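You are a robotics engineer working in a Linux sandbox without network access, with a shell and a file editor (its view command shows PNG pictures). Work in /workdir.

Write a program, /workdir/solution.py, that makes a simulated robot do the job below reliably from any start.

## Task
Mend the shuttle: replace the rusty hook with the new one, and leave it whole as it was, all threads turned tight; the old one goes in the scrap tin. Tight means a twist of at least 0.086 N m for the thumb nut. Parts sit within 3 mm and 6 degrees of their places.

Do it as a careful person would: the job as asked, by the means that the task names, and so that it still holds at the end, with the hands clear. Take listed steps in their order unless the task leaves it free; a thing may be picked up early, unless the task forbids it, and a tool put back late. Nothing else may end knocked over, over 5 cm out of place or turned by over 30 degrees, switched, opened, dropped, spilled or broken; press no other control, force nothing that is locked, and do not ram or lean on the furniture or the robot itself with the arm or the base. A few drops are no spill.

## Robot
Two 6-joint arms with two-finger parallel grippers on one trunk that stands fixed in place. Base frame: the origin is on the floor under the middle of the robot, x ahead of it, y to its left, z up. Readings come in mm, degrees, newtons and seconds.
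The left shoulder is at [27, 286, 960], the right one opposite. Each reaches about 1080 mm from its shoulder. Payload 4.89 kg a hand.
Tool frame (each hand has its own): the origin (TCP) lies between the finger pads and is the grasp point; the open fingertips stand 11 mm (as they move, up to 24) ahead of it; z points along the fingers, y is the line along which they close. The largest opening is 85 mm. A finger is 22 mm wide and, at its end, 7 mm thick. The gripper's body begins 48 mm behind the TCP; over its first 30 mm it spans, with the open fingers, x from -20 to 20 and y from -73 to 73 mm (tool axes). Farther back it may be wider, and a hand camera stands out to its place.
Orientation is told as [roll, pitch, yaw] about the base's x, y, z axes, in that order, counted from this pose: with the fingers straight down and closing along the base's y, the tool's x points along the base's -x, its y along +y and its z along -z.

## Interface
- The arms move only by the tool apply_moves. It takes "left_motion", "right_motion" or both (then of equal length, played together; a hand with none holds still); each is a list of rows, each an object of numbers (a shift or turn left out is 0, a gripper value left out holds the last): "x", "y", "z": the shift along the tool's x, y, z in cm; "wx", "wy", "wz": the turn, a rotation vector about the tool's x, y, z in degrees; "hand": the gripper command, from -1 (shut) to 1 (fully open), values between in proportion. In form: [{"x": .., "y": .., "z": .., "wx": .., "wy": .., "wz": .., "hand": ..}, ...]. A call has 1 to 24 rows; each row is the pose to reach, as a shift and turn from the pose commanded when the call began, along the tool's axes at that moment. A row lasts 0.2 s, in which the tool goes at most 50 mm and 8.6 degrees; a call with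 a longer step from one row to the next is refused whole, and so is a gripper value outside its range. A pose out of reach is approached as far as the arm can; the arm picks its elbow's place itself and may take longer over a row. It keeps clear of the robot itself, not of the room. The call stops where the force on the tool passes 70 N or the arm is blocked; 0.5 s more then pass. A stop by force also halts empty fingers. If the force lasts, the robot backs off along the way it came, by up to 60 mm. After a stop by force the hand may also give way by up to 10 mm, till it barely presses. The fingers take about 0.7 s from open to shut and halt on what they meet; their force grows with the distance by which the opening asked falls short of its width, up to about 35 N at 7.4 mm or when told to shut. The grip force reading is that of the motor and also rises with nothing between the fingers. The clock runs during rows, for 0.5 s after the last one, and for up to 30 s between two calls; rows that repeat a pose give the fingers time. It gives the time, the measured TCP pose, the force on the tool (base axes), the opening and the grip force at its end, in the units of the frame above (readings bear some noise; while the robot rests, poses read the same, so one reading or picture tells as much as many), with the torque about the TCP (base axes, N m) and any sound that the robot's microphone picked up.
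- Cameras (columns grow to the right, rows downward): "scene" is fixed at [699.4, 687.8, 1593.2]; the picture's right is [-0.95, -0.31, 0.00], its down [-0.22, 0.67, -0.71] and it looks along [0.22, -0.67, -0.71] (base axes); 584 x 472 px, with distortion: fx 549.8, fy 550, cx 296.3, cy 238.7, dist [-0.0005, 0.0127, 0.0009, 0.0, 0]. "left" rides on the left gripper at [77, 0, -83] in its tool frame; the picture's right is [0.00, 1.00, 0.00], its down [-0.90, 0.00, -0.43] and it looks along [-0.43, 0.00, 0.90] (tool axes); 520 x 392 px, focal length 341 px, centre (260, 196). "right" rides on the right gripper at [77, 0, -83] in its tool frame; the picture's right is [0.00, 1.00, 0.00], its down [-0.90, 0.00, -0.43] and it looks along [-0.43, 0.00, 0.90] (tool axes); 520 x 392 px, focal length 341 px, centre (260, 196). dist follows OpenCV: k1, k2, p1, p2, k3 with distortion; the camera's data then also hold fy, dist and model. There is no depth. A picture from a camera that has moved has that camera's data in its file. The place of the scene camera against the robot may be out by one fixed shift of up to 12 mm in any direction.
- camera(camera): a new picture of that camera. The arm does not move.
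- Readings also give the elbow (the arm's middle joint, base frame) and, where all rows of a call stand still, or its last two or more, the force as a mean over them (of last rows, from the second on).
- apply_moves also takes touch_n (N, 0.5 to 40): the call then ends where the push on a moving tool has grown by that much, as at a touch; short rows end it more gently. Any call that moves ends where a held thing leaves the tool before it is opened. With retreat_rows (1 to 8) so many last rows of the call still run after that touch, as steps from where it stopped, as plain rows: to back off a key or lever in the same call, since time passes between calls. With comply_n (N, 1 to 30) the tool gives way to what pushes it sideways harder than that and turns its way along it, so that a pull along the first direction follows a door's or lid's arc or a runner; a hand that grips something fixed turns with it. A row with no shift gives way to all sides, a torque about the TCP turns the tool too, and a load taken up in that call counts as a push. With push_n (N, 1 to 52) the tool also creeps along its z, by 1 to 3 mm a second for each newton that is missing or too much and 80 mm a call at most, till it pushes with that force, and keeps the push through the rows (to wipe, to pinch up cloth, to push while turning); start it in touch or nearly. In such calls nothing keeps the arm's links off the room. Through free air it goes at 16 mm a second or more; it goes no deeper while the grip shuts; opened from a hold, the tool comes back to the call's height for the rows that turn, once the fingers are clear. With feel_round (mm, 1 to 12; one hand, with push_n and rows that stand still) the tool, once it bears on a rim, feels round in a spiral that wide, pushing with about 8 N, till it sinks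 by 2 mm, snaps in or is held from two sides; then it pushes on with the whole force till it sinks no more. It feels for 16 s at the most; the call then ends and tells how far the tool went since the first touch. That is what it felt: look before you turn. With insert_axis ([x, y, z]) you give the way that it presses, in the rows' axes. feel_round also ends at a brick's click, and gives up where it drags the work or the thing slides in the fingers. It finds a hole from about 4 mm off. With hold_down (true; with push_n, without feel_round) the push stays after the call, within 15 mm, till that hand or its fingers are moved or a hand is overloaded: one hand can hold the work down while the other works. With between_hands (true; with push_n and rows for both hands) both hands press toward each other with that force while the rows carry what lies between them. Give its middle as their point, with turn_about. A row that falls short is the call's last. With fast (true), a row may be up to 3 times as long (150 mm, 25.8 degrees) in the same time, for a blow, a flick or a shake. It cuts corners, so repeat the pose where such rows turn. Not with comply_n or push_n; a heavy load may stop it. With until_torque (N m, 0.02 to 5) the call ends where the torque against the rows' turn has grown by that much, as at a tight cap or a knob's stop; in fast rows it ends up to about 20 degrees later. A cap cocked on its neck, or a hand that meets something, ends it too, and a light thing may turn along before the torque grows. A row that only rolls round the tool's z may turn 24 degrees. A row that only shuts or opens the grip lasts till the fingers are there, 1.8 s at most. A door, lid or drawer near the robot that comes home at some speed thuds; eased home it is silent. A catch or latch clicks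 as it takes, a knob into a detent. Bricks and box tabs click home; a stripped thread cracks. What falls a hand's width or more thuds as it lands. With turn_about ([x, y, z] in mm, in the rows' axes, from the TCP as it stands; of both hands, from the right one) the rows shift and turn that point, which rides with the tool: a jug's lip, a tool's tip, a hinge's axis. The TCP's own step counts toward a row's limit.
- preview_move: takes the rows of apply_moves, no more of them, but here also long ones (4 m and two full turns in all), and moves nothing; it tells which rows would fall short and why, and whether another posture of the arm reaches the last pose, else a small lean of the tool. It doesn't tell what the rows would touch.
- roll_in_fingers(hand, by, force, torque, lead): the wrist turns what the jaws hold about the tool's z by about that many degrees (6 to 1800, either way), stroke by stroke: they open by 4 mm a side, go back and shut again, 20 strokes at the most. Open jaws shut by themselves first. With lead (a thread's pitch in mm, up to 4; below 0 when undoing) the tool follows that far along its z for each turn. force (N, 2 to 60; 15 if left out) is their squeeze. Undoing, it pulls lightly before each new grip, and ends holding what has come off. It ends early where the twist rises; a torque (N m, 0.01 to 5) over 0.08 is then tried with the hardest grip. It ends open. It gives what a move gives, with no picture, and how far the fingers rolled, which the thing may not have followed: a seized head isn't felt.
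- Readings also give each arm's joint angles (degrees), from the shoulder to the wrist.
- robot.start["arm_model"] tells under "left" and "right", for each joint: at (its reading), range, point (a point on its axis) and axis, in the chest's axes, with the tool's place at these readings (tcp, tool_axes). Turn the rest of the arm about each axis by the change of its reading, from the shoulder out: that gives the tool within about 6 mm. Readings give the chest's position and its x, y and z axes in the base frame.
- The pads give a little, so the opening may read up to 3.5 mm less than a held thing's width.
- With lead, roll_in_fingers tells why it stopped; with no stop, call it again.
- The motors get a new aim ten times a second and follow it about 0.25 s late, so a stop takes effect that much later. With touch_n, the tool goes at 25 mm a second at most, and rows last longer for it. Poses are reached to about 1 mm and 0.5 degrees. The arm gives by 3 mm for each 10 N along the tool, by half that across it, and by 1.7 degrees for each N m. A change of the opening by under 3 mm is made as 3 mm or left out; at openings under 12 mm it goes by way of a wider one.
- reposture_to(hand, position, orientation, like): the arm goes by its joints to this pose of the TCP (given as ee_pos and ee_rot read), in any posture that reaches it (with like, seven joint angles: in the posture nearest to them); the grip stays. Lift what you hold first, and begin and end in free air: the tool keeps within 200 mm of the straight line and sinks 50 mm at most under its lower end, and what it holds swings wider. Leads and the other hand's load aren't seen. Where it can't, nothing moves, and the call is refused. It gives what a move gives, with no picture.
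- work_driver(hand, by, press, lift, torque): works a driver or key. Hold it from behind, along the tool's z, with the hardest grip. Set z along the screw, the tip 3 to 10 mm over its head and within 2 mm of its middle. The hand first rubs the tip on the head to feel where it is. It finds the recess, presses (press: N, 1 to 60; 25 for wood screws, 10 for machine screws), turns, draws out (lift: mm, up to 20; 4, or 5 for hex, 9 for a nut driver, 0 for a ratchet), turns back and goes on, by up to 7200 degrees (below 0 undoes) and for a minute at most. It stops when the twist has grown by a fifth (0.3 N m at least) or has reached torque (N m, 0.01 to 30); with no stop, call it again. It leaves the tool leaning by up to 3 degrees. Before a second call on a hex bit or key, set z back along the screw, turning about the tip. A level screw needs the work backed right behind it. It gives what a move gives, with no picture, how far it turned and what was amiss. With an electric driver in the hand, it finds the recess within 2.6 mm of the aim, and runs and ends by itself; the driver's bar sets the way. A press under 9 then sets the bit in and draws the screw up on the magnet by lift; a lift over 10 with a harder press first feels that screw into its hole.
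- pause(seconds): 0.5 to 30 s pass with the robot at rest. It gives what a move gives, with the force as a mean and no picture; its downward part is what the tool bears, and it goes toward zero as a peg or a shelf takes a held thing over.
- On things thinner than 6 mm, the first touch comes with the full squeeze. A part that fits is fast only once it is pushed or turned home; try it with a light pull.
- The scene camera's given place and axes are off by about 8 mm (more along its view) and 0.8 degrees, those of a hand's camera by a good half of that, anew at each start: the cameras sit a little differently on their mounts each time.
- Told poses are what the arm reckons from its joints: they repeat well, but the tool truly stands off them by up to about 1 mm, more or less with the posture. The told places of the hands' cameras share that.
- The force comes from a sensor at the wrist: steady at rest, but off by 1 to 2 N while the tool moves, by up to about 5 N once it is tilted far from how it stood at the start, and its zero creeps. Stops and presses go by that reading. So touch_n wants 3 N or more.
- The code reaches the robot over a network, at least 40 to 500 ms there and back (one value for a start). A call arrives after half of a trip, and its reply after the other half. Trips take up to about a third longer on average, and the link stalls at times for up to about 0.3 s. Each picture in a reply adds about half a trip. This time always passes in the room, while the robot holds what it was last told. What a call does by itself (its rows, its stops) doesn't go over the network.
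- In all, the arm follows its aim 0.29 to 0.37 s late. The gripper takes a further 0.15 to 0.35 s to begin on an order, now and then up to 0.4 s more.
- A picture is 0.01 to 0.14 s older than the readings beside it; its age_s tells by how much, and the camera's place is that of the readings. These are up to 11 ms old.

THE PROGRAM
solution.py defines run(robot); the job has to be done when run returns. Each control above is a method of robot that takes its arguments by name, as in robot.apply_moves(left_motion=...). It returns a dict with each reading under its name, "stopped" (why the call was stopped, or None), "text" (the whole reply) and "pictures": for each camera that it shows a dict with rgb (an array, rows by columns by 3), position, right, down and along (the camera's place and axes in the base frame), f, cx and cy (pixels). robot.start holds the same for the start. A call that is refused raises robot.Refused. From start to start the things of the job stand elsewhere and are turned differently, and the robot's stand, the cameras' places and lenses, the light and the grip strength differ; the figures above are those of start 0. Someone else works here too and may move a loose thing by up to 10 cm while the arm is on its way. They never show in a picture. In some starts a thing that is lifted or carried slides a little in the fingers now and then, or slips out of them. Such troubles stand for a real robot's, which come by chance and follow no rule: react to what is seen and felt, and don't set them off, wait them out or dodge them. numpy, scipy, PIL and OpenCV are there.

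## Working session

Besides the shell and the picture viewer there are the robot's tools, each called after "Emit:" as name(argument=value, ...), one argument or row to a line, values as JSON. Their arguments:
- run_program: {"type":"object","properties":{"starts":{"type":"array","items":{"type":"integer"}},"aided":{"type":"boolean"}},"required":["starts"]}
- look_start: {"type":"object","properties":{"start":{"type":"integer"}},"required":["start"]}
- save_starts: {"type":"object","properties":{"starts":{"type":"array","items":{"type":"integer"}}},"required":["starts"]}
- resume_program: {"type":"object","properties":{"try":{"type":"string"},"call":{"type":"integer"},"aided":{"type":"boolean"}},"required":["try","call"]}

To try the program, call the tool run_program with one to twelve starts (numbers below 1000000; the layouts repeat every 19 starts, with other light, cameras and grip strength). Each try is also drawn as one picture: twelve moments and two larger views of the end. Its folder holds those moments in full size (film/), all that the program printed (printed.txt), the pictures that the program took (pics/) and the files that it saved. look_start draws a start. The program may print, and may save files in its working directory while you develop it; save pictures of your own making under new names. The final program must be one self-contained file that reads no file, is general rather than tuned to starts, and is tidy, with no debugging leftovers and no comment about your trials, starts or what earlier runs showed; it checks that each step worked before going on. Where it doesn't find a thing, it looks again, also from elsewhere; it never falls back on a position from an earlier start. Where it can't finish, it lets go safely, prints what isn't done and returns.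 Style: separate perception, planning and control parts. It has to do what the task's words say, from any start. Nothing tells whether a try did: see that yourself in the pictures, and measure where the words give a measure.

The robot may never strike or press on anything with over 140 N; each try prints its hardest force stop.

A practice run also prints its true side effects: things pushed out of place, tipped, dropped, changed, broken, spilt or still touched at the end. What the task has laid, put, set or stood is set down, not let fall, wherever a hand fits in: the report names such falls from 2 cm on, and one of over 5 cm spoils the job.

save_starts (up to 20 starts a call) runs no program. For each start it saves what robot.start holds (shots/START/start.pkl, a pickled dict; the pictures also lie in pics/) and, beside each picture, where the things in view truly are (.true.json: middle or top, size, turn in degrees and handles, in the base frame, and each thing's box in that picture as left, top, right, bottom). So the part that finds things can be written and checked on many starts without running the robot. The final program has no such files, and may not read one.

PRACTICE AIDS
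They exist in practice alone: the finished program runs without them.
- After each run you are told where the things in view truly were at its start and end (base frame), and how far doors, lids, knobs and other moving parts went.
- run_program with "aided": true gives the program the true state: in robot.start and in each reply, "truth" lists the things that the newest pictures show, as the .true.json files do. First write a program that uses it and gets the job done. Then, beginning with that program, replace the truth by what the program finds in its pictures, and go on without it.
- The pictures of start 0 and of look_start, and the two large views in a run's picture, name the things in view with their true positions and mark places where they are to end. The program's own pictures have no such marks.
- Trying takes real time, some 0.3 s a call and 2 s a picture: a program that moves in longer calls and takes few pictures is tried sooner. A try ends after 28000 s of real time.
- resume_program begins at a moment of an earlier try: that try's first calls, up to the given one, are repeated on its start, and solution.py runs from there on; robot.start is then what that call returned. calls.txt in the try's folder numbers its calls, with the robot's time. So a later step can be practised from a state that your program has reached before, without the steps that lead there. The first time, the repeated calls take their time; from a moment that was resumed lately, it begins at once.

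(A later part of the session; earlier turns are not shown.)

```bash
cd /workdir; ls; wc -l src/*; cat dev/build.sh; ls runs | tail -8
```

```text
__pycache__
dev
pics
runs
shots
solution.py
solution_v3_clean.py
src
src_v1
src_v2
src_v3
src_v4
start0
  263 src/a_geometry.py
  187 src/b_shapes.py
  240 src/c_perception.py
  313 src/d_bench.py
  367 src/e_planning.py
  556 src/f_control.py
 1926 total
#!/bin/bash
# build.sh [extra dev files...] ; with "clean" builds the final program
cd /workdir
if [ "$1" = clean ]; then cat src/[a-z]_*.py > solution.py; else cat src/[a-z]_*.py dev/wrap.py "$@" > solution.py; fi
python -m py_compile solution.py && wc -l solution.py
029_start164
029_start165
029_start166
029_start167
029_start168
029_start169
029_start170
029_start171
```

```bash
cd /workdir; cat src/a_geometry.py src/b_shapes.py
```

```text
"""Replace the rusty hook in a sewing machine's shuttle.

The shuttle is taken apart (cover, bobbin case, bobbin, two thumb nuts, race
ring), the old hook goes into the scrap tin, and the shuttle is rebuilt round
the new hook.  The file has five parts: geometry, the shapes of the things,
perception, planning and control.  Lengths are in mm, angles in degrees.
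"""
import contextlib
import functools
import itertools
import re
from dataclasses import dataclass, field, replace

import cv2
import numpy as np
from scipy.ndimage import gaussian_filter1d, uniform_filter1d
from scipy.spatial.transform import Rotation

# =============================================================================
# Geometry
# =============================================================================
UP = np.array([0.0, 0.0, 1.0])


def turn(x=0.0, y=0.0, z=0.0):
    """The rotation about the fixed x, y and z axes, in that order."""
    return Rotation.from_euler("xyz", [x, y, z], degrees=True).as_matrix()


def wrap(angle, period=360.0):
    return (angle + period / 2) % period - period / 2


def unit(vectors):
    return vectors / (np.linalg.norm(vectors, axis=-1, keepdims=True) + 1e-12)


def grid(*axes):
    """All combinations of the values on the axes, one a row."""
    return np.stack(np.meshgrid(*axes, indexing="ij"), -1).reshape(-1, len(axes)).astype(float)


def span(half, step):
    """Evenly spaced values from -half to half that include 0."""
    count = int(round(half / step))
    return np.arange(-count, count + 1) * float(step)


class Pose:
    """A rigid placement.  Calling it carries points into the outer frame."""

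    def __init__(self, p=(0, 0, 0), R=np.eye(3)):
        self.p = np.array(p, float)
        self.R = np.array(R, float)

    def __call__(self, points):
        return np.asarray(points, float) @ self.R.T + self.p

    def __mul__(self, other):
        return Pose(self(other.p), self.R @ other.R)

    def inverse(self):
        return Pose(-self.p @ self.R, self.R.T)

    def shifted(self, offset):
        return Pose(self.p + offset, self.R)

    def turned(self, yaw):
        return Pose(self.p, turn(z=yaw) @ self.R)

    @property
    def yaw(self):
        return np.degrees(np.arctan2(-self.R[0, 1], self.R[1, 1]))

    @property
    def tilt(self):
        return np.degrees(np.arccos(np.clip(self.R[2, 2], -1, 1)))

    def gap(self, other):
        """The distance and the angle to another pose."""
        return np.linalg.norm(self.p - other.p), np.degrees(Rotation.from_matrix(self.R.T @ other.R).magnitude())


class Prism:
    """A convex outline (anticlockwise) drawn out from one height to another."""

    def __init__(self, outline, bottom, top, rounding=0.0):
        self.outline, self.top, self.rounding = np.array(outline, float), top, rounding
        along = unit(np.roll(self.outline, -1, 0) - self.outline)
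        sides = np.c_[along[:, 1], -along[:, 0], np.zeros(len(along))]
        self.normals = np.vstack([sides, UP, -UP])
        self.offsets = np.r_[(sides[:, :2] * self.outline).sum(1), top, -bottom]
        self.corners = np.vstack([np.c_[self.outline, np.full(len(along), z)] for z in (bottom, top)])

    def hides(self, points, eye, skin):
        """Which points the prism, less a skin all round, hides from the eye."""
        depth = self.offsets - skin - 0.3 * self.rounding - points @ self.normals.T
        rate = (eye - points) @ self.normals.T
        reach = depth / np.where(np.abs(rate) < 1e-9, 1e-9, rate)
        enter = np.where(rate <= -1e-9, reach, 0).max(1, initial=0)
        leave = np.where(rate > -1e-9, reach, 1).min(1, initial=1)
        return enter < leave

    def faces(self, step):
        """Points all over the top and the bottom."""
        points = self.surface(step)
        inside = (points @ self.normals.T - self.offsets).max(1) < 1e-6
        return np.vstack([points[inside], self.corners])

    def surface(self, step):
        """Points all over the prism, taken as its bounding box."""
        low, high = self.corners.min(0), self.corners.max(0)
        points = grid(*[np.linspace(a, b, int(np.ceil((b - a) / step)) + 1) for a, b in zip(low, high)])
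        return points[((points == low) | (points == high)).any(1)]


def block(x, y, z, rounding=0.0):
    (x0, x1), (y0, y1) = sorted(x), sorted(y)
    return Prism([(x0, y0), (x1, y0), (x1, y1), (x0, y1)], *z, rounding)


def envelope(points):
    """The upright prism round some points."""
    outline = cv2.convexHull(np.round(points[:, :2] * 4).astype(np.int32))[:, 0] / 4
    return Prism(outline, points[:, 2].min(), points[:, 2].max())


def around(radius, count, z=0.0, y=0.0, phase=0.0):
    """Points on a level circle."""
    angle = np.arange(count) * 2 * np.pi / count + phase
    return np.c_[radius * np.cos(angle), y + radius * np.sin(angle), np.full(count, z)]


class Shape:
    """What a thing looks like: its solids, its edges and its coloured spots."""

    def __init__(self, skin=0.3):
        self.solids, self.circles, self.rims, self.rods, self.cups = [], [], [], [], []
        self.spots, self.skin = {}, skin

    def circle(self, radius, z, y=0.0):
        self.circles.append((radius, z, y))
        return self

    def line(self, start, end, radius=0.0):
        """A straight edge; with a radius, the two flanks of a round rod."""
        self.rods.append((np.array(start, float), np.array(end, float), radius))
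        return self

    def loop(self, x, y, z, radius=0.0):
        """A level rectangle of straight edges."""
        corners = [(x[0], y[0], z), (x[1], y[0], z), (x[1], y[1], z), (x[0], y[1], z)]
        for start, end in zip(corners, corners[1:] + corners[:1]):
            self.line(start, end, radius)
        return self

    def solid(self, prism):
        self.solids.append(prism)
        return self

    def cylinder(self, radius, z, y=0.0, bevel=0.0):
        self.solid(Prism(around(radius, 24, y=y)[:, :2], *z))
        self.circle(radius, z[0], y).circle(radius - bevel, z[1], y)
        if bevel:
            self.rims.append((radius, z[1] - bevel / 2, y))     # shows where the bevelled top faces away
        return self.line((0, y, z[0]), (0, y, z[1]), radius)

    def cup(self, radius, z):
        """A round hollow that is open below."""
        self.cups.append((radius, *z))
        return self.circle(radius, z[0])

    def box(self, x, y, z, rounding=0.0):
        self.solid(block(x, y, z, rounding))
        x, y, z = [(a + rounding, b - rounding) for a, b in (x, y, z)]
        for corner in itertools.product(x, y):
            self.line((*corner, z[0]), (*corner, z[1]), rounding)
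        return self.loop(x, y, z[0], rounding).loop(x, y, z[1], rounding)

    def paint(self, material, *points):
        """Spots on the surface, each with a second point 1 mm over it."""
        points = np.vstack(points)
        outside = np.array([(points @ solid.normals.T - solid.offsets).max(1) for solid in self.solids])
        solids = [self.solids[index] for index in np.abs(outside).argmin(0)]
        normals = [solid.normals[np.argmax(solid.normals @ p - solid.offsets)] for p, solid in zip(points, solids)]
        self.spots[material] = np.stack([points, points + normals], 1)
        return self

    @property
    def corners(self):
        return np.vstack([solid.corners for solid in self.solids])

    def hides(self, points, eye):
        hidden = np.zeros(len(points), bool)
        for solid in self.solids:
            hidden |= solid.hides(points, eye, self.skin)
        return hidden

    def edges(self, eye, step):
        """Short pieces (two points each) along the edges that face the eye."""
        def circle(radius, z, y=0.0):
            count = max(10, int(2 * np.pi * radius / step))
            return np.stack([around(radius, count, z, y), around(radius, count, z, y, 0.01)], 1)

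        pieces = [circle(*entry) for entry in self.circles + [rim for rim in self.rims if eye[2] < rim[1]]]
        for start, end, radius in self.rods:
            count = max(2, int(np.linalg.norm(end - start) / step))
            points = start + (end - start) * np.linspace(0, 1, count + 2)[1:-1, None]
            way = unit(end - start)
            flank = radius * unit(np.cross(way, eye - start))
            for side in (flank, -flank) if radius else (flank,):
                pieces.append(np.stack([points + side, points + side + 0.1 * way], 1))
        pieces = np.concatenate(pieces)
        pieces = pieces[~self.hides(pieces[:, 0], eye)]
        for radius, mouth, roof in (cup for cup in self.cups if eye[2] < cup[1]):
            deep = circle(radius, roof)
            sight = deep[:, 0] + (eye - deep[:, 0]) * (roof - mouth) / (roof - eye[2])
            pieces = np.concatenate([pieces, deep[np.hypot(*sight[:, :2].T) < radius - 1]])
        return pieces


class Group:
    """Several (shape, pose) pairs that are seen as one shape."""

    def __init__(self, members):
        self.members, self.spots = members, {}
        for shape, pose in members:
            for material, points in shape.spots.items():
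                self.spots[material] = np.vstack([self.spots.get(material, np.zeros((0, 2, 3))), pose(points)])

    def hides(self, points, eye):
        hidden = np.zeros(len(points), bool)
        for shape, pose in self.members:
            back = pose.inverse()
            hidden[~hidden] = shape.hides(back(points[~hidden]), back(eye))
        return hidden

    def edges(self, eye, step):
        pieces = np.concatenate([pose(shape.edges(pose.inverse()(eye), step)) for shape, pose in self.members])
        return pieces[~self.hides(pieces[:, 0], eye)]


class Terrain:
    """How high things stand over each place on a table."""

    def __init__(self, level, prisms):
        self.level, self.prisms = level, prisms

    def height(self, points, margin=0.0):
        """The top of whatever comes within the margin of each point, seen from above."""
        flat, height = points[:, :2], np.full(len(points), self.level)
        low, high = flat.min(0) - margin, flat.max(0) + margin
        for prism in self.prisms:
            if (prism.outline.max(0) > low).all() and (prism.outline.min(0) < high).all():
                near = (flat @ prism.normals[:-2, :2].T - prism.offsets[:-2]).max(1) < margin
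                height[near] = np.maximum(height[near], prism.top)
        return height

    def overlap(self, points, margin=0.0):
        """How far the points have to rise to be over everything."""
        return (self.height(points, margin) - points[:, 2]).max()


# =============================================================================
# The shapes of the things
# =============================================================================
@dataclass
class Face:
    """A way in which a part can lie, and how it is gripped then."""

    R: np.ndarray       # the part's turn from upright
    width: float        # between the flats by which it is gripped
    flats: list         # the yaws of the tool that meet them
    depth: float        # how far down from its top the fingertips go
    basin: float        # how far it may be tipped and yet settle this way
    offsets: tuple = (0,)   # of the flats from its middle, along the tool's x


@dataclass
class Kind:
    """A sort of loose part.  Its frame lies in its middle, with z up its axis."""

    shape: Shape
    faces: list                 # the upright one first
    symmetry: float = 0.0       # the turn after which it looks the same; 0 if round
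    reversible: bool = False    # whether either end may be up
    drum: bool = False          # whether it can roll on its side

    def points(self):
        """Points on its top and bottom."""
        return np.vstack([solid.faces(4.0) for solid in self.shape.solids])

    @property
    def width(self):
        return self.faces[0].width

    @property
    def spare(self):
        """How much higher than usual it may be gripped."""
        return 0.55 * self.faces[0].depth

    @property
    def height(self):
        return 2 * self.under(UPRIGHT)

    def under(self, R):
        """How far it reaches below its middle when it is turned like that."""
        return -(self.shape.corners @ R[2]).min()

    def alike(self, pose):
        """The pose, and the same with the other end up if that comes to the same."""
        return [pose, pose * Pose(R=turn(y=180))] if self.reversible else [pose]


UPRIGHT, ON_SIDE, ON_FLANK, INVERTED = turn(), turn(x=90), turn(y=90), turn(x=180)


def drum_faces(width, height, flats, depth):
    """A short drum stands, or lies on its side, where it is taken across or by its ends."""
    return [Face(UPRIGHT, width, flats, depth, 30), Face(ON_SIDE, width, (90, 270), width - 2, 20),
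            Face(ON_SIDE, height, (0, 180), width - 2, 0)]


def hook_kind(material):
    shape = Shape().cylinder(20.0, (-7.5, -3.5)).cylinder(12.0, (-3.5, 7.5), bevel=0.6)
    shape.circle(2.9, 7.5).circle(2.9, -7.5)
    shape.paint(material, around(7.5, 12, 7.5), around(16, 12, -3.5), around(8, 8, -7.5), around(15, 12, -7.5))
    return Kind(shape, [Face(UPRIGHT, 22.8, range(18, 360, 36), 9.0, 30),
                        Face(INVERTED, 39.0, range(0, 360, 30), 12.0, 0)])


def ring_kind():
    shape = Shape().cylinder(25.0, (-4, 4)).box((-9, 9), (-47, 47), (-4, 4))
    shape.rods = [rod for rod in shape.rods if rod[0][1] != -rod[1][1] or not rod[0][1]]
    for z in (-4, 4):
        shape.circle(13.0, z).circle(2.9, z, -38).circle(2.9, z, 38)
        for x, side in itertools.product((-9, 9), (-1, 1)):
            shape.line((x, 24 * side, z), (x, 47 * side, z))
    ears = grid((-5.5, 5.5), (-43, -30, 30, 43), (-4, 4))
    shape.paint("black", around(19, 12, 4), around(19, 12, -4), ears)
    flats = grid((90, 270), (-33.75, -11.25, 11.25, 33.75)).sum(1)
    faces = [Face(UPRIGHT, 49.0, flats, 7.0, 20), Face(UPRIGHT, 18.0, (90, 270), 7.0, 0, (-37, 37))]
    return Kind(shape, faces, 180, reversible=True)


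def nut_kind(reversible=True):
    """A thumb nut looks alike from both ends; it counts as reversible till it misses its thread."""
    shape = Shape().cylinder(9.0, (-5.5, 6), bevel=0.95).circle(2.7, 6).circle(2.7, -6)
    shape.paint("brass", around(6, 10, 6), around(6, 10, -6), around(9, 16))
    faces = drum_faces(16.8, 12, np.arange(22.5, 360, 45), 10.5)
    inverted = [] if reversible else [replace(faces[0], R=INVERTED, basin=0)]
    return Kind(shape, faces + inverted, reversible=reversible, drum=True)


def bobbin_kind():
    shape = Shape().cylinder(10.1, (-6, 6)).circle(2.85, 6).circle(2.85, -6)
    shape.paint("steel", around(6.5, 10, 6), around(6.5, 10, -6)).paint("red", around(10, 16))
    return Kind(shape, drum_faces(18.6, 12, np.arange(22.5, 360, 45), 10.5), reversible=True, drum=True)


def case_kind():
    shape = Shape().cylinder(12.5, (-7.5, 7.5), bevel=1.0).cup(11.0, (-7.5, 6.0)).loop((-3, 3), (-9, 9), 7.8)
    shape.paint("steel", around(9.5, 12, 7.5), around(4, 4, 7.5), around(12.5, 16), around(6, 10, -7.5))
    faces = [*drum_faces(24.0, 15, range(15, 360, 30), 12.0), Face(INVERTED, 24.0, range(0, 360, 30), 13.0, 0)]
    return Kind(shape, faces, 180, drum=True)


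def cover_kind():
    shape = Shape().box((-29, 29), (-52, 52), (-20, 20), 2.0).loop((-26, 26), (-49, 49), -20)
    for y in (-12, -6, 0, 6, 12):
        shape.line((-16, y, 20), (16, y, 20))
    shape.paint("blue", grid((-22, 22), span(44, 22), (-20, 20)), grid((-29, 29), span(40, 20), (0,)),
                grid(span(20, 20), (-52, 52), (0,)))
    faces = [Face(R, 58.0, (90, 270), 30.0, basin) for R, basin in ((UPRIGHT, 30), (ON_SIDE, 10), (INVERTED, 0))]
    return Kind(shape, [*faces, Face(ON_FLANK, 40.0, (90, 270), 30.0, 0)], 180)


def tin_kind():
    shape = Shape().solid(block((-39, 39), (-51.5, 51.5), (-11, -7)))
    for side in (-1, 1):
        shape.solid(block((38.5 * side, 39.5 * side), (-52, 52), (-11, 11)))
        shape.solid(block((-39.5, 39.5), (51 * side, 52 * side), (-11, 11)))
        for x, y, z in ((41.8, 54.3, 10.5), (39.5, 52.0, -10.0)):
            shape.line((x * side, -46, z), (x * side, 46, z)).line((-34, y * side, z), (34, y * side, z))
    shape.paint("red", grid(span(30, 15), span(42, 14), (-7,)), grid((-37, 37), span(42, 14), (5,)))
    return Kind(shape, [Face(UPRIGHT, 85.0, (), 0.0, 0)], 180)


def machine_shape():
    """The sewing machine, which lies on its side.  Its frame lies on the table
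    under the shuttle's pin, with y along the free arm and x toward the head."""
    shape = Shape(skin=0.5)
    shape.box((-72, -56), (-320, 60), (0, 110), 5).box((-33, 33), (-205, 56), (26, 90), 2)
    shape.box((88, 209), (-39, 51), (2, 110), 10).box((136, 203), (-205, -25), (13, 110), 10)
    shape.box((-56, 211), (-320, -202), (0, 115), 9)
    shape.solid(block((30, 200), (-340, -245), (0, 134))).solid(block((33, 88), (-8, 12), (45, 68)))
    shape.paint("blue", grid((-64,), span(180, 20) - 130, (110,)), grid((-72,), span(180, 20) - 130, (60,)))
    return shape


def race_shape():
    """The fixed race with its pin and two studs, in the machine's frame."""
    shape = Shape().cylinder(23.5, (90, 99)).circle(20.5, 99).cylinder(2.5, (99, 120.0))
    shape.circles.remove((2.5, 99, 0.0))
    for side in (-1, 1):
        shape.solid(block((-9, 9), (20 * side, 46.5 * side), (90, 99))).cylinder(2.4, (99, 116.3), 38 * side)
        for z in (90, 99):
            shape.line((-9, 46.5 * side, z), (9, 46.5 * side, z))
            for x in (-9, 9):
                shape.line((x, 22 * side, z), (x, 46.5 * side, z))
    return shape


def fingertip(opening):
    """How far the fingertips stand ahead of the tool point."""
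    return np.interp(opening, (0, 12, 25, 38, 50, 58, 70, 85), (23.7, 23.9, 23.6, 22.6, 20.9, 19.2, 16, 11))


def pad_shape(opening):
    """The edges of the finger pads that the hand's camera sees, in the tool frame."""
    shape, tip = Shape(), fingertip(opening)
    for side in (-1, 1):
        inner, rubber, outer = side * (opening / 2 + np.array([0, 1.58, 6.63]))
        root = tip - 37.1
        shape.line((10.96, inner, tip), (-10.96, inner, tip)).line((-10.96, inner, tip), (-10.96, inner, root))
        shape.line((10.96, outer, tip - 3), (10.96, outer, root)).line((10.96, rubber, tip - 3), (10.96, rubber, root))
        shape.line((10.96, rubber, root), (10.96, outer, root))
    return shape


def finger_shape(opening):
    """The fingers with their links, in the tool frame."""
    shape, tip, half = Shape(skin=-0.5), fingertip(opening), opening / 2
    for side in (-1, 1):
        shape.solid(block((-11, 11), (side * half, side * (half + 7.5)), (tip - 38, tip)))
        shape.solid(block((-11, 11), (side * half, side * (half + 14)), (tip - 60, tip - 14)))
        shape.solid(block((-18, 18), (side * half, side * max(64, half + 31)), (-70, tip - 40)))
    return shape


HAND_BODY = (block((-20, 20), (-66, 66), (-85, -45)), block((-55, 97), (-28, 28), (-118, -78)),
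             block((-45, 45), (-45, 45), (-200, -92)))
CAMERA_MOUNT = Pose((77, 0, -83), turn(y=-25.5) @ turn(z=90))
MACHINE, RACE = machine_shape(), race_shape()
DECK = block((-50, 30), (-70, 56), (90, 135))     # the room over the free arm, round the shuttle
TIN_FLOOR = 4.0
BEAK_END, BEAK_LENGTH = 60, 131     # a hook's beak is a ribbed arc on its flange that ends at this angle
```

```bash
cd /workdir; cat src/c_perception.py
```

```text
# =============================================================================
# Perception
# =============================================================================
# A colour is log(red/green), log(blue/green) and log(brightness), each less
# that of the table's wood.  A look is a range of each, with soft ends.
WOOD = np.array([0.24, -0.43, 4.85])
MATERIALS = {
    "wood": [((-0.06, 0.06), (-0.10, 0.12), (-0.70, 0.40))],
    "steel": [((-0.27, -0.06), (0.20, 0.47), (-0.70, 0.80))],
    "black": [((-0.32, -0.14), (0.32, 0.56), (-2.50, -0.55))],
    "brass": [((-0.10, 0.40), (-1.50, -0.28), (-1.20, 0.60)),
              ((-0.30, -0.10), (-0.60, 0.15), (0.35, 1.20))],       # where it mirrors a lamp
    "rust": [((0.15, 0.38), (0.00, 0.25), (-1.50, -0.30))],
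    "red": [((0.48, 1.40), (0.15, 0.60), (-1.50, 0.10))],
    "blue": [((-0.55, -0.31), (0.44, 0.68), (-0.80, 0.60))],
    "paper": [((-0.27, -0.14), (0.26, 0.48), (0.00, 0.90))],
}
METALS = ("steel", "black", "brass")    # these take the table's colour where they mirror it
SOFTNESS = np.array([0.04, 0.06, 0.2])


def sample(image, pixels):
    """The image at fractional pixels; 0 outside it."""
    flat = np.asarray(pixels, np.float32).reshape(-1, 2)
    padded = np.zeros((len(flat) // 1024 + 1, 1024, 2), np.float32)
    padded.reshape(-1, 2)[:len(flat)] = flat
    values = cv2.remap(image, padded, None, cv2.INTER_LINEAR).reshape((-1,) + image.shape[2:])
    return values[:len(flat)].reshape(pixels.shape[:-1] + image.shape[2:])


class View:
    """One picture of a hand's camera, with the pose it was taken from."""

    def __init__(self, picture, tool, opening, mount):
        self.tool, self.camera, self.fingers = tool, tool * mount, finger_shape(opening)
        self.focal = picture["f"]
        self.centre = np.array([picture["cx"], picture["cy"]]) - 0.5
        smooth = cv2.GaussianBlur(np.asarray(picture["rgb"], np.float32), (0, 0), 0.7)
        self.size = np.array(smooth.shape[1::-1])
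        self.dx, self.dy = cv2.Sobel(smooth, -1, 1, 0) / 8, cv2.Sobel(smooth, -1, 0, 1) / 8
        xx, yy, xy = (self.dx ** 2).sum(2), (self.dy ** 2).sum(2), (self.dx * self.dy).sum(2)
        self.grain = np.dstack([xx - yy, 2 * xy]) / (xx + yy + 20)[..., None]
        self.soft_grain = cv2.GaussianBlur(self.grain, (0, 0), 1.2)
        level = np.log(smooth + 6)
        colour = np.dstack([level[..., 0] - level[..., 1], level[..., 2] - level[..., 1], level.mean(2)])
        woody = colour[(np.abs(colour - WOOD) < (0.1, 0.15, 0.5)).all(2)]
        self.colour = colour - (np.median(woody, 0) if len(woody) > 5000 else WOOD)
        self.likeness = {}

    def like(self, material):
        """How much each pixel looks like the material, from 0 to 1."""
        if material not in self.likeness:
            beyond = np.array([self.colour - np.clip(self.colour, *np.array(look).T) for look in MATERIALS[material]])
            self.likeness[material] = np.exp(-0.5 * ((beyond / SOFTNESS) ** 2).sum(3).min(0)).astype(np.float32)
        return self.likeness[material]

    def project(self, points):
        seen = (points - self.camera.p) @ self.camera.R
        return self.centre + self.focal * seen[..., :2] / np.maximum(seen[..., 2:], 1.0)

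    def project_shifted(self, points, shifts):
        """The pixels of the points, a row for each shift."""
        seen, moved = (np.float32(v @ self.camera.R).T for v in (points - self.camera.p, shifts))
        x, y, z = seen[:, None] + moved[..., None]
        scale = np.float32(self.focal) / np.maximum(z, 1)
        return np.stack([x * scale + np.float32(self.centre[0]), y * scale + np.float32(self.centre[1])], -1)

    def on_level(self, pixels, z):
        """Where the rays through the pixels meet the height z."""
        rays = np.c_[(pixels - self.centre) / self.focal, np.ones(len(pixels))] @ self.camera.R.T
        return self.camera.p + rays * (z - self.camera.p[2]) / np.minimum(rays[:, 2:], -0.1)

    def mm_per_pixel(self, point):
        return max((point - self.camera.p) @ self.camera.R[:, 2], 50.0) / self.focal

    def shows(self, points, others):
        """Which points lie in the picture, behind neither fingers nor other things."""
        pixels = self.project(points)
        shown = ((pixels > 2) & (pixels < self.size - 3)).all(1)
        shown[shown] = ~Group([(self.fingers, self.tool), *others]).hides(points[shown], self.camera.p)
        return shown

    def silhouette(self, corners):
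        """Which pixels a convex body covers."""
        mask = np.zeros(self.size[::-1], np.uint8)
        return cv2.fillConvexPoly(mask, cv2.convexHull(self.project(corners).astype(np.int32)), 1) > 0

    def strange_edges(self, known):
        """How strong an edge each pixel shows that none of the known things explains, from 0 to 1."""
        strength = np.clip((self.dx ** 2 + self.dy ** 2).sum(2) / 15 ** 2, 0, 1)
        for pixel in self.project(Group(known).edges(self.camera.p, 1.0)[:, 0]).astype(int):
            cv2.circle(strength, pixel.tolist(), 3, 0, cv2.FILLED)
        return strength

    def patches(self, mark, size, count):
        """The middle pixels of the patches, size pixels wide, that stand out most in a map of marks."""
        mark = mark * ~np.any([self.silhouette(self.tool(solid.corners)) for solid in self.fingers.solids], 0)
        marked = cv2.GaussianBlur(mark, (0, 0), 0.3 * size) - cv2.GaussianBlur(mark, (0, 0), 0.9 * size)
        peaks = (marked >= cv2.dilate(marked, np.ones((int(size) + 1,) * 2))) & (marked > 0.03)
        return np.argwhere(peaks)[np.argsort(-marked[peaks])[:count], ::-1]

    def outline(self, shape, pose, others, spacing=4.0):
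        """The shape's edge pieces that this picture should show, in the shape's frame,
        and the share of them that nothing else hides."""
        pieces = shape.edges(pose.inverse()(self.camera.p), spacing * self.mm_per_pixel(pose.p))
        shown = self.shows(pose(pieces[:, 0]), others)
        return pieces[shown], shown.mean() if len(shown) else 0.0

    def spots(self, shape, pose, others):
        """The shape's coloured spots that this picture should show, by material."""
        eye, shown = pose.inverse()(self.camera.p), {}
        for material, spots in shape.spots.items():
            points, normals = spots[:, 0], spots[:, 1] - spots[:, 0]
            facing = (unit(eye - points) * normals).sum(1)
            mirrored = (2 * facing[:, None] * normals - unit(eye - points)) @ pose.R[2]
            plain = (facing > 0.3) & ((mirrored > 0.1) | (material not in METALS))
            shown[material] = points[plain & ~shape.hides(points, eye) & self.shows(pose(points), others)]
        return shown

    def trace(self, pieces):
        """The pixels of edge pieces and the directions across them."""
        ends = self.project(pieces)
        along = unit(ends[..., 1, :] - ends[..., 0, :])
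        return ends[..., 0, :], np.stack([along[..., 1], -along[..., 0]], -1)

    def snap(self, pixels, across, reach):
        """The nearest true edges across the expected ones, and their strengths."""
        steps = span(reach, 0.25)
        probes = pixels[:, None] + across[:, None] * steps[:, None]
        slope = np.linalg.norm(sample(self.dx, probes) * across[:, None, :1]
                               + sample(self.dy, probes) * across[:, None, 1:], axis=-1)
        peaks = np.zeros(slope.shape)
        peaks[:, 1:-1] = slope[:, 1:-1] * ((slope[:, 1:-1] >= slope[:, :-2]) & (slope[:, 1:-1] > slope[:, 2:]))
        best = np.argmax(np.sqrt(peaks) * np.exp(-(steps / reach) ** 2), 1)
        strength = peaks[np.arange(len(best)), best]
        weight = np.clip(slope - 0.6 * strength[:, None], 0, None) * (np.abs(steps - steps[best, None]) < 1.6)
        offset = (weight * steps).sum(1) / (weight.sum(1) + 1e-9)
        return pixels + across * offset[:, None], strength


@dataclass
class Sighting:
    """A pose and how well the pictures bear it out."""

    pose: Pose
    edges: float    # how well the expected edges show, from 0 to 1
    colour: float   # how well the colours fit, from 0 to 1
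    shown: float    # the share of the edges that nothing hides
    length: int     # the number of edge pieces that were compared

    @property
    def score(self):
        return self.edges * (0.3 + 0.7 * self.colour) * min(1.0, self.shown / 0.5)

    @property
    def evidence(self):
        """Like the score, but in favour of the pose that explains more edges."""
        return (self.score - 0.2) * np.sqrt(self.length)


def agreement(views, shape, pose, others, shifts, soft=False):
    """For the pose and each shift of it: how well edges and colours agree with
    the pictures.  Also how much of the shape they show: the share in the second
    best picture, if there are several, and the pieces in all."""
    edges, colours, shares, length = [], [np.zeros((len(shifts), 0))], [], 0
    for view in views:
        pieces, share = view.outline(shape, pose, others, 4.0 if soft else 3.0)
        across = view.trace(pose(pieces))[1]
        doubled = np.c_[across[:, 0] ** 2 - across[:, 1] ** 2, 2 * across.prod(1)]
        grain = sample(view.soft_grain if soft else view.grain, view.project_shifted(pose(pieces[:, 0]), shifts))
        edges.append(grain.reshape(len(shifts), -1) @ np.float32(doubled).ravel())
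        length += len(pieces)
        shares.append(share)
        for material, points in view.spots(shape, pose, others).items():
            colours.append(sample(view.like(material), view.project_shifted(pose(points), shifts)))
    colours = np.hstack(colours)
    colour = colours.mean(1) if colours.shape[1] else np.full(len(shifts), 0.7)
    return np.clip(sum(edges) / max(length, 1), 0, 1), colour, sorted(shares)[-2:][0], length


def rate(views, shape, pose, others, shifts=np.zeros((1, 3)), soft=False):
    """The best sighting among shifts of a pose."""
    edges, colour, shown, length = agreement(views, shape, pose, others, shifts, soft)
    best = np.argmax(edges * (0.3 + 0.7 * colour))
    return Sighting(pose.shifted(shifts[best]), edges[best], colour[best], shown, length)


def refine(sights, start, spread, axes=np.eye(3), reaches=(4.0, 2.5, 1.5, 1.5)):
    """Fit one pose to the edges in (view, shape, other things) sights.  The spread
    is how far it may stray from the start: three shifts and three turns along the axes."""
    def placed(change):
        return Pose(start.p + axes @ change[:3],
                    Rotation.from_rotvec(axes @ change[3:], degrees=True).as_matrix() @ start.R)

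    change, firmness = np.zeros(6), 1 / np.array(spread, float) ** 2
    for reach in reaches:
        pose, matches = placed(change), []
        for view, shape, others in sights:
            pieces = view.outline(shape, pose, others, 3.0)[0]
            pixels, across = view.trace(pose(pieces))
            matches.append((view, pieces[:, 0], across, *view.snap(pixels, across, reach)))
        trust = np.concatenate([np.clip(match[4] / 10, 0, 1) for match in matches])

        def misses(change):
            pose = placed(change)
            return np.concatenate([((view.project(pose(points)) - found) * across).sum(1)
                                   for view, points, across, found, _ in matches])

        for _ in range(3):
            miss = misses(change)
            slope = np.stack([(misses(change + step) - miss) * 1e3 for step in np.eye(6) * 1e-3], 1)
            weight = trust / (1 + (miss / (0.3 * reach)) ** 2)
            change -= np.linalg.solve(slope.T @ (slope * weight[:, None]) + np.diag(firmness),
                                      slope.T @ (weight * miss) + firmness * change)
    return placed(change)


def calibrate_mount(pictures):
    """Where a camera truly sits on its hand, from (picture, opening) pairs of its own fingers."""
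    sights = []
    for picture, opening in pictures:
        view = View(picture, Pose(), opening, CAMERA_MOUNT)
        view.fingers = Shape()
        sights.append((view, pad_shape(opening), []))
    shifts = grid(span(12, 1), span(12, 0.5), span(12, 1.5))
    fit = sum(agreement([view], shape, Pose(), [], shifts, soft=True)[0] for view, shape, _ in sights)
    pads = refine(sights, Pose(shifts[np.argmax(fit)]), (4, 4, 4, 0.5, 0.5, 0.5), reaches=(4, 3, 2, 1.5, 1.5))
    return pads.inverse() * CAMERA_MOUNT


def best_fit(view, shape, guesses, others, reach, spread):
    """Slide each guessed pose level within reach, and fit the best to the edges."""
    step = max(1.5 * view.mm_per_pixel(guesses[0].p), reach / 25)
    shifts = grid(span(reach, step), span(reach, step), (0,))
    rough = max((rate([view], shape, guess, others, shifts, soft=True) for guess in guesses), key=lambda s: s.score)
    if rough.score < 0.05:
        return rough
    return rate([view], shape, refine([(view, shape, others)], rough.pose, spread), others)
```

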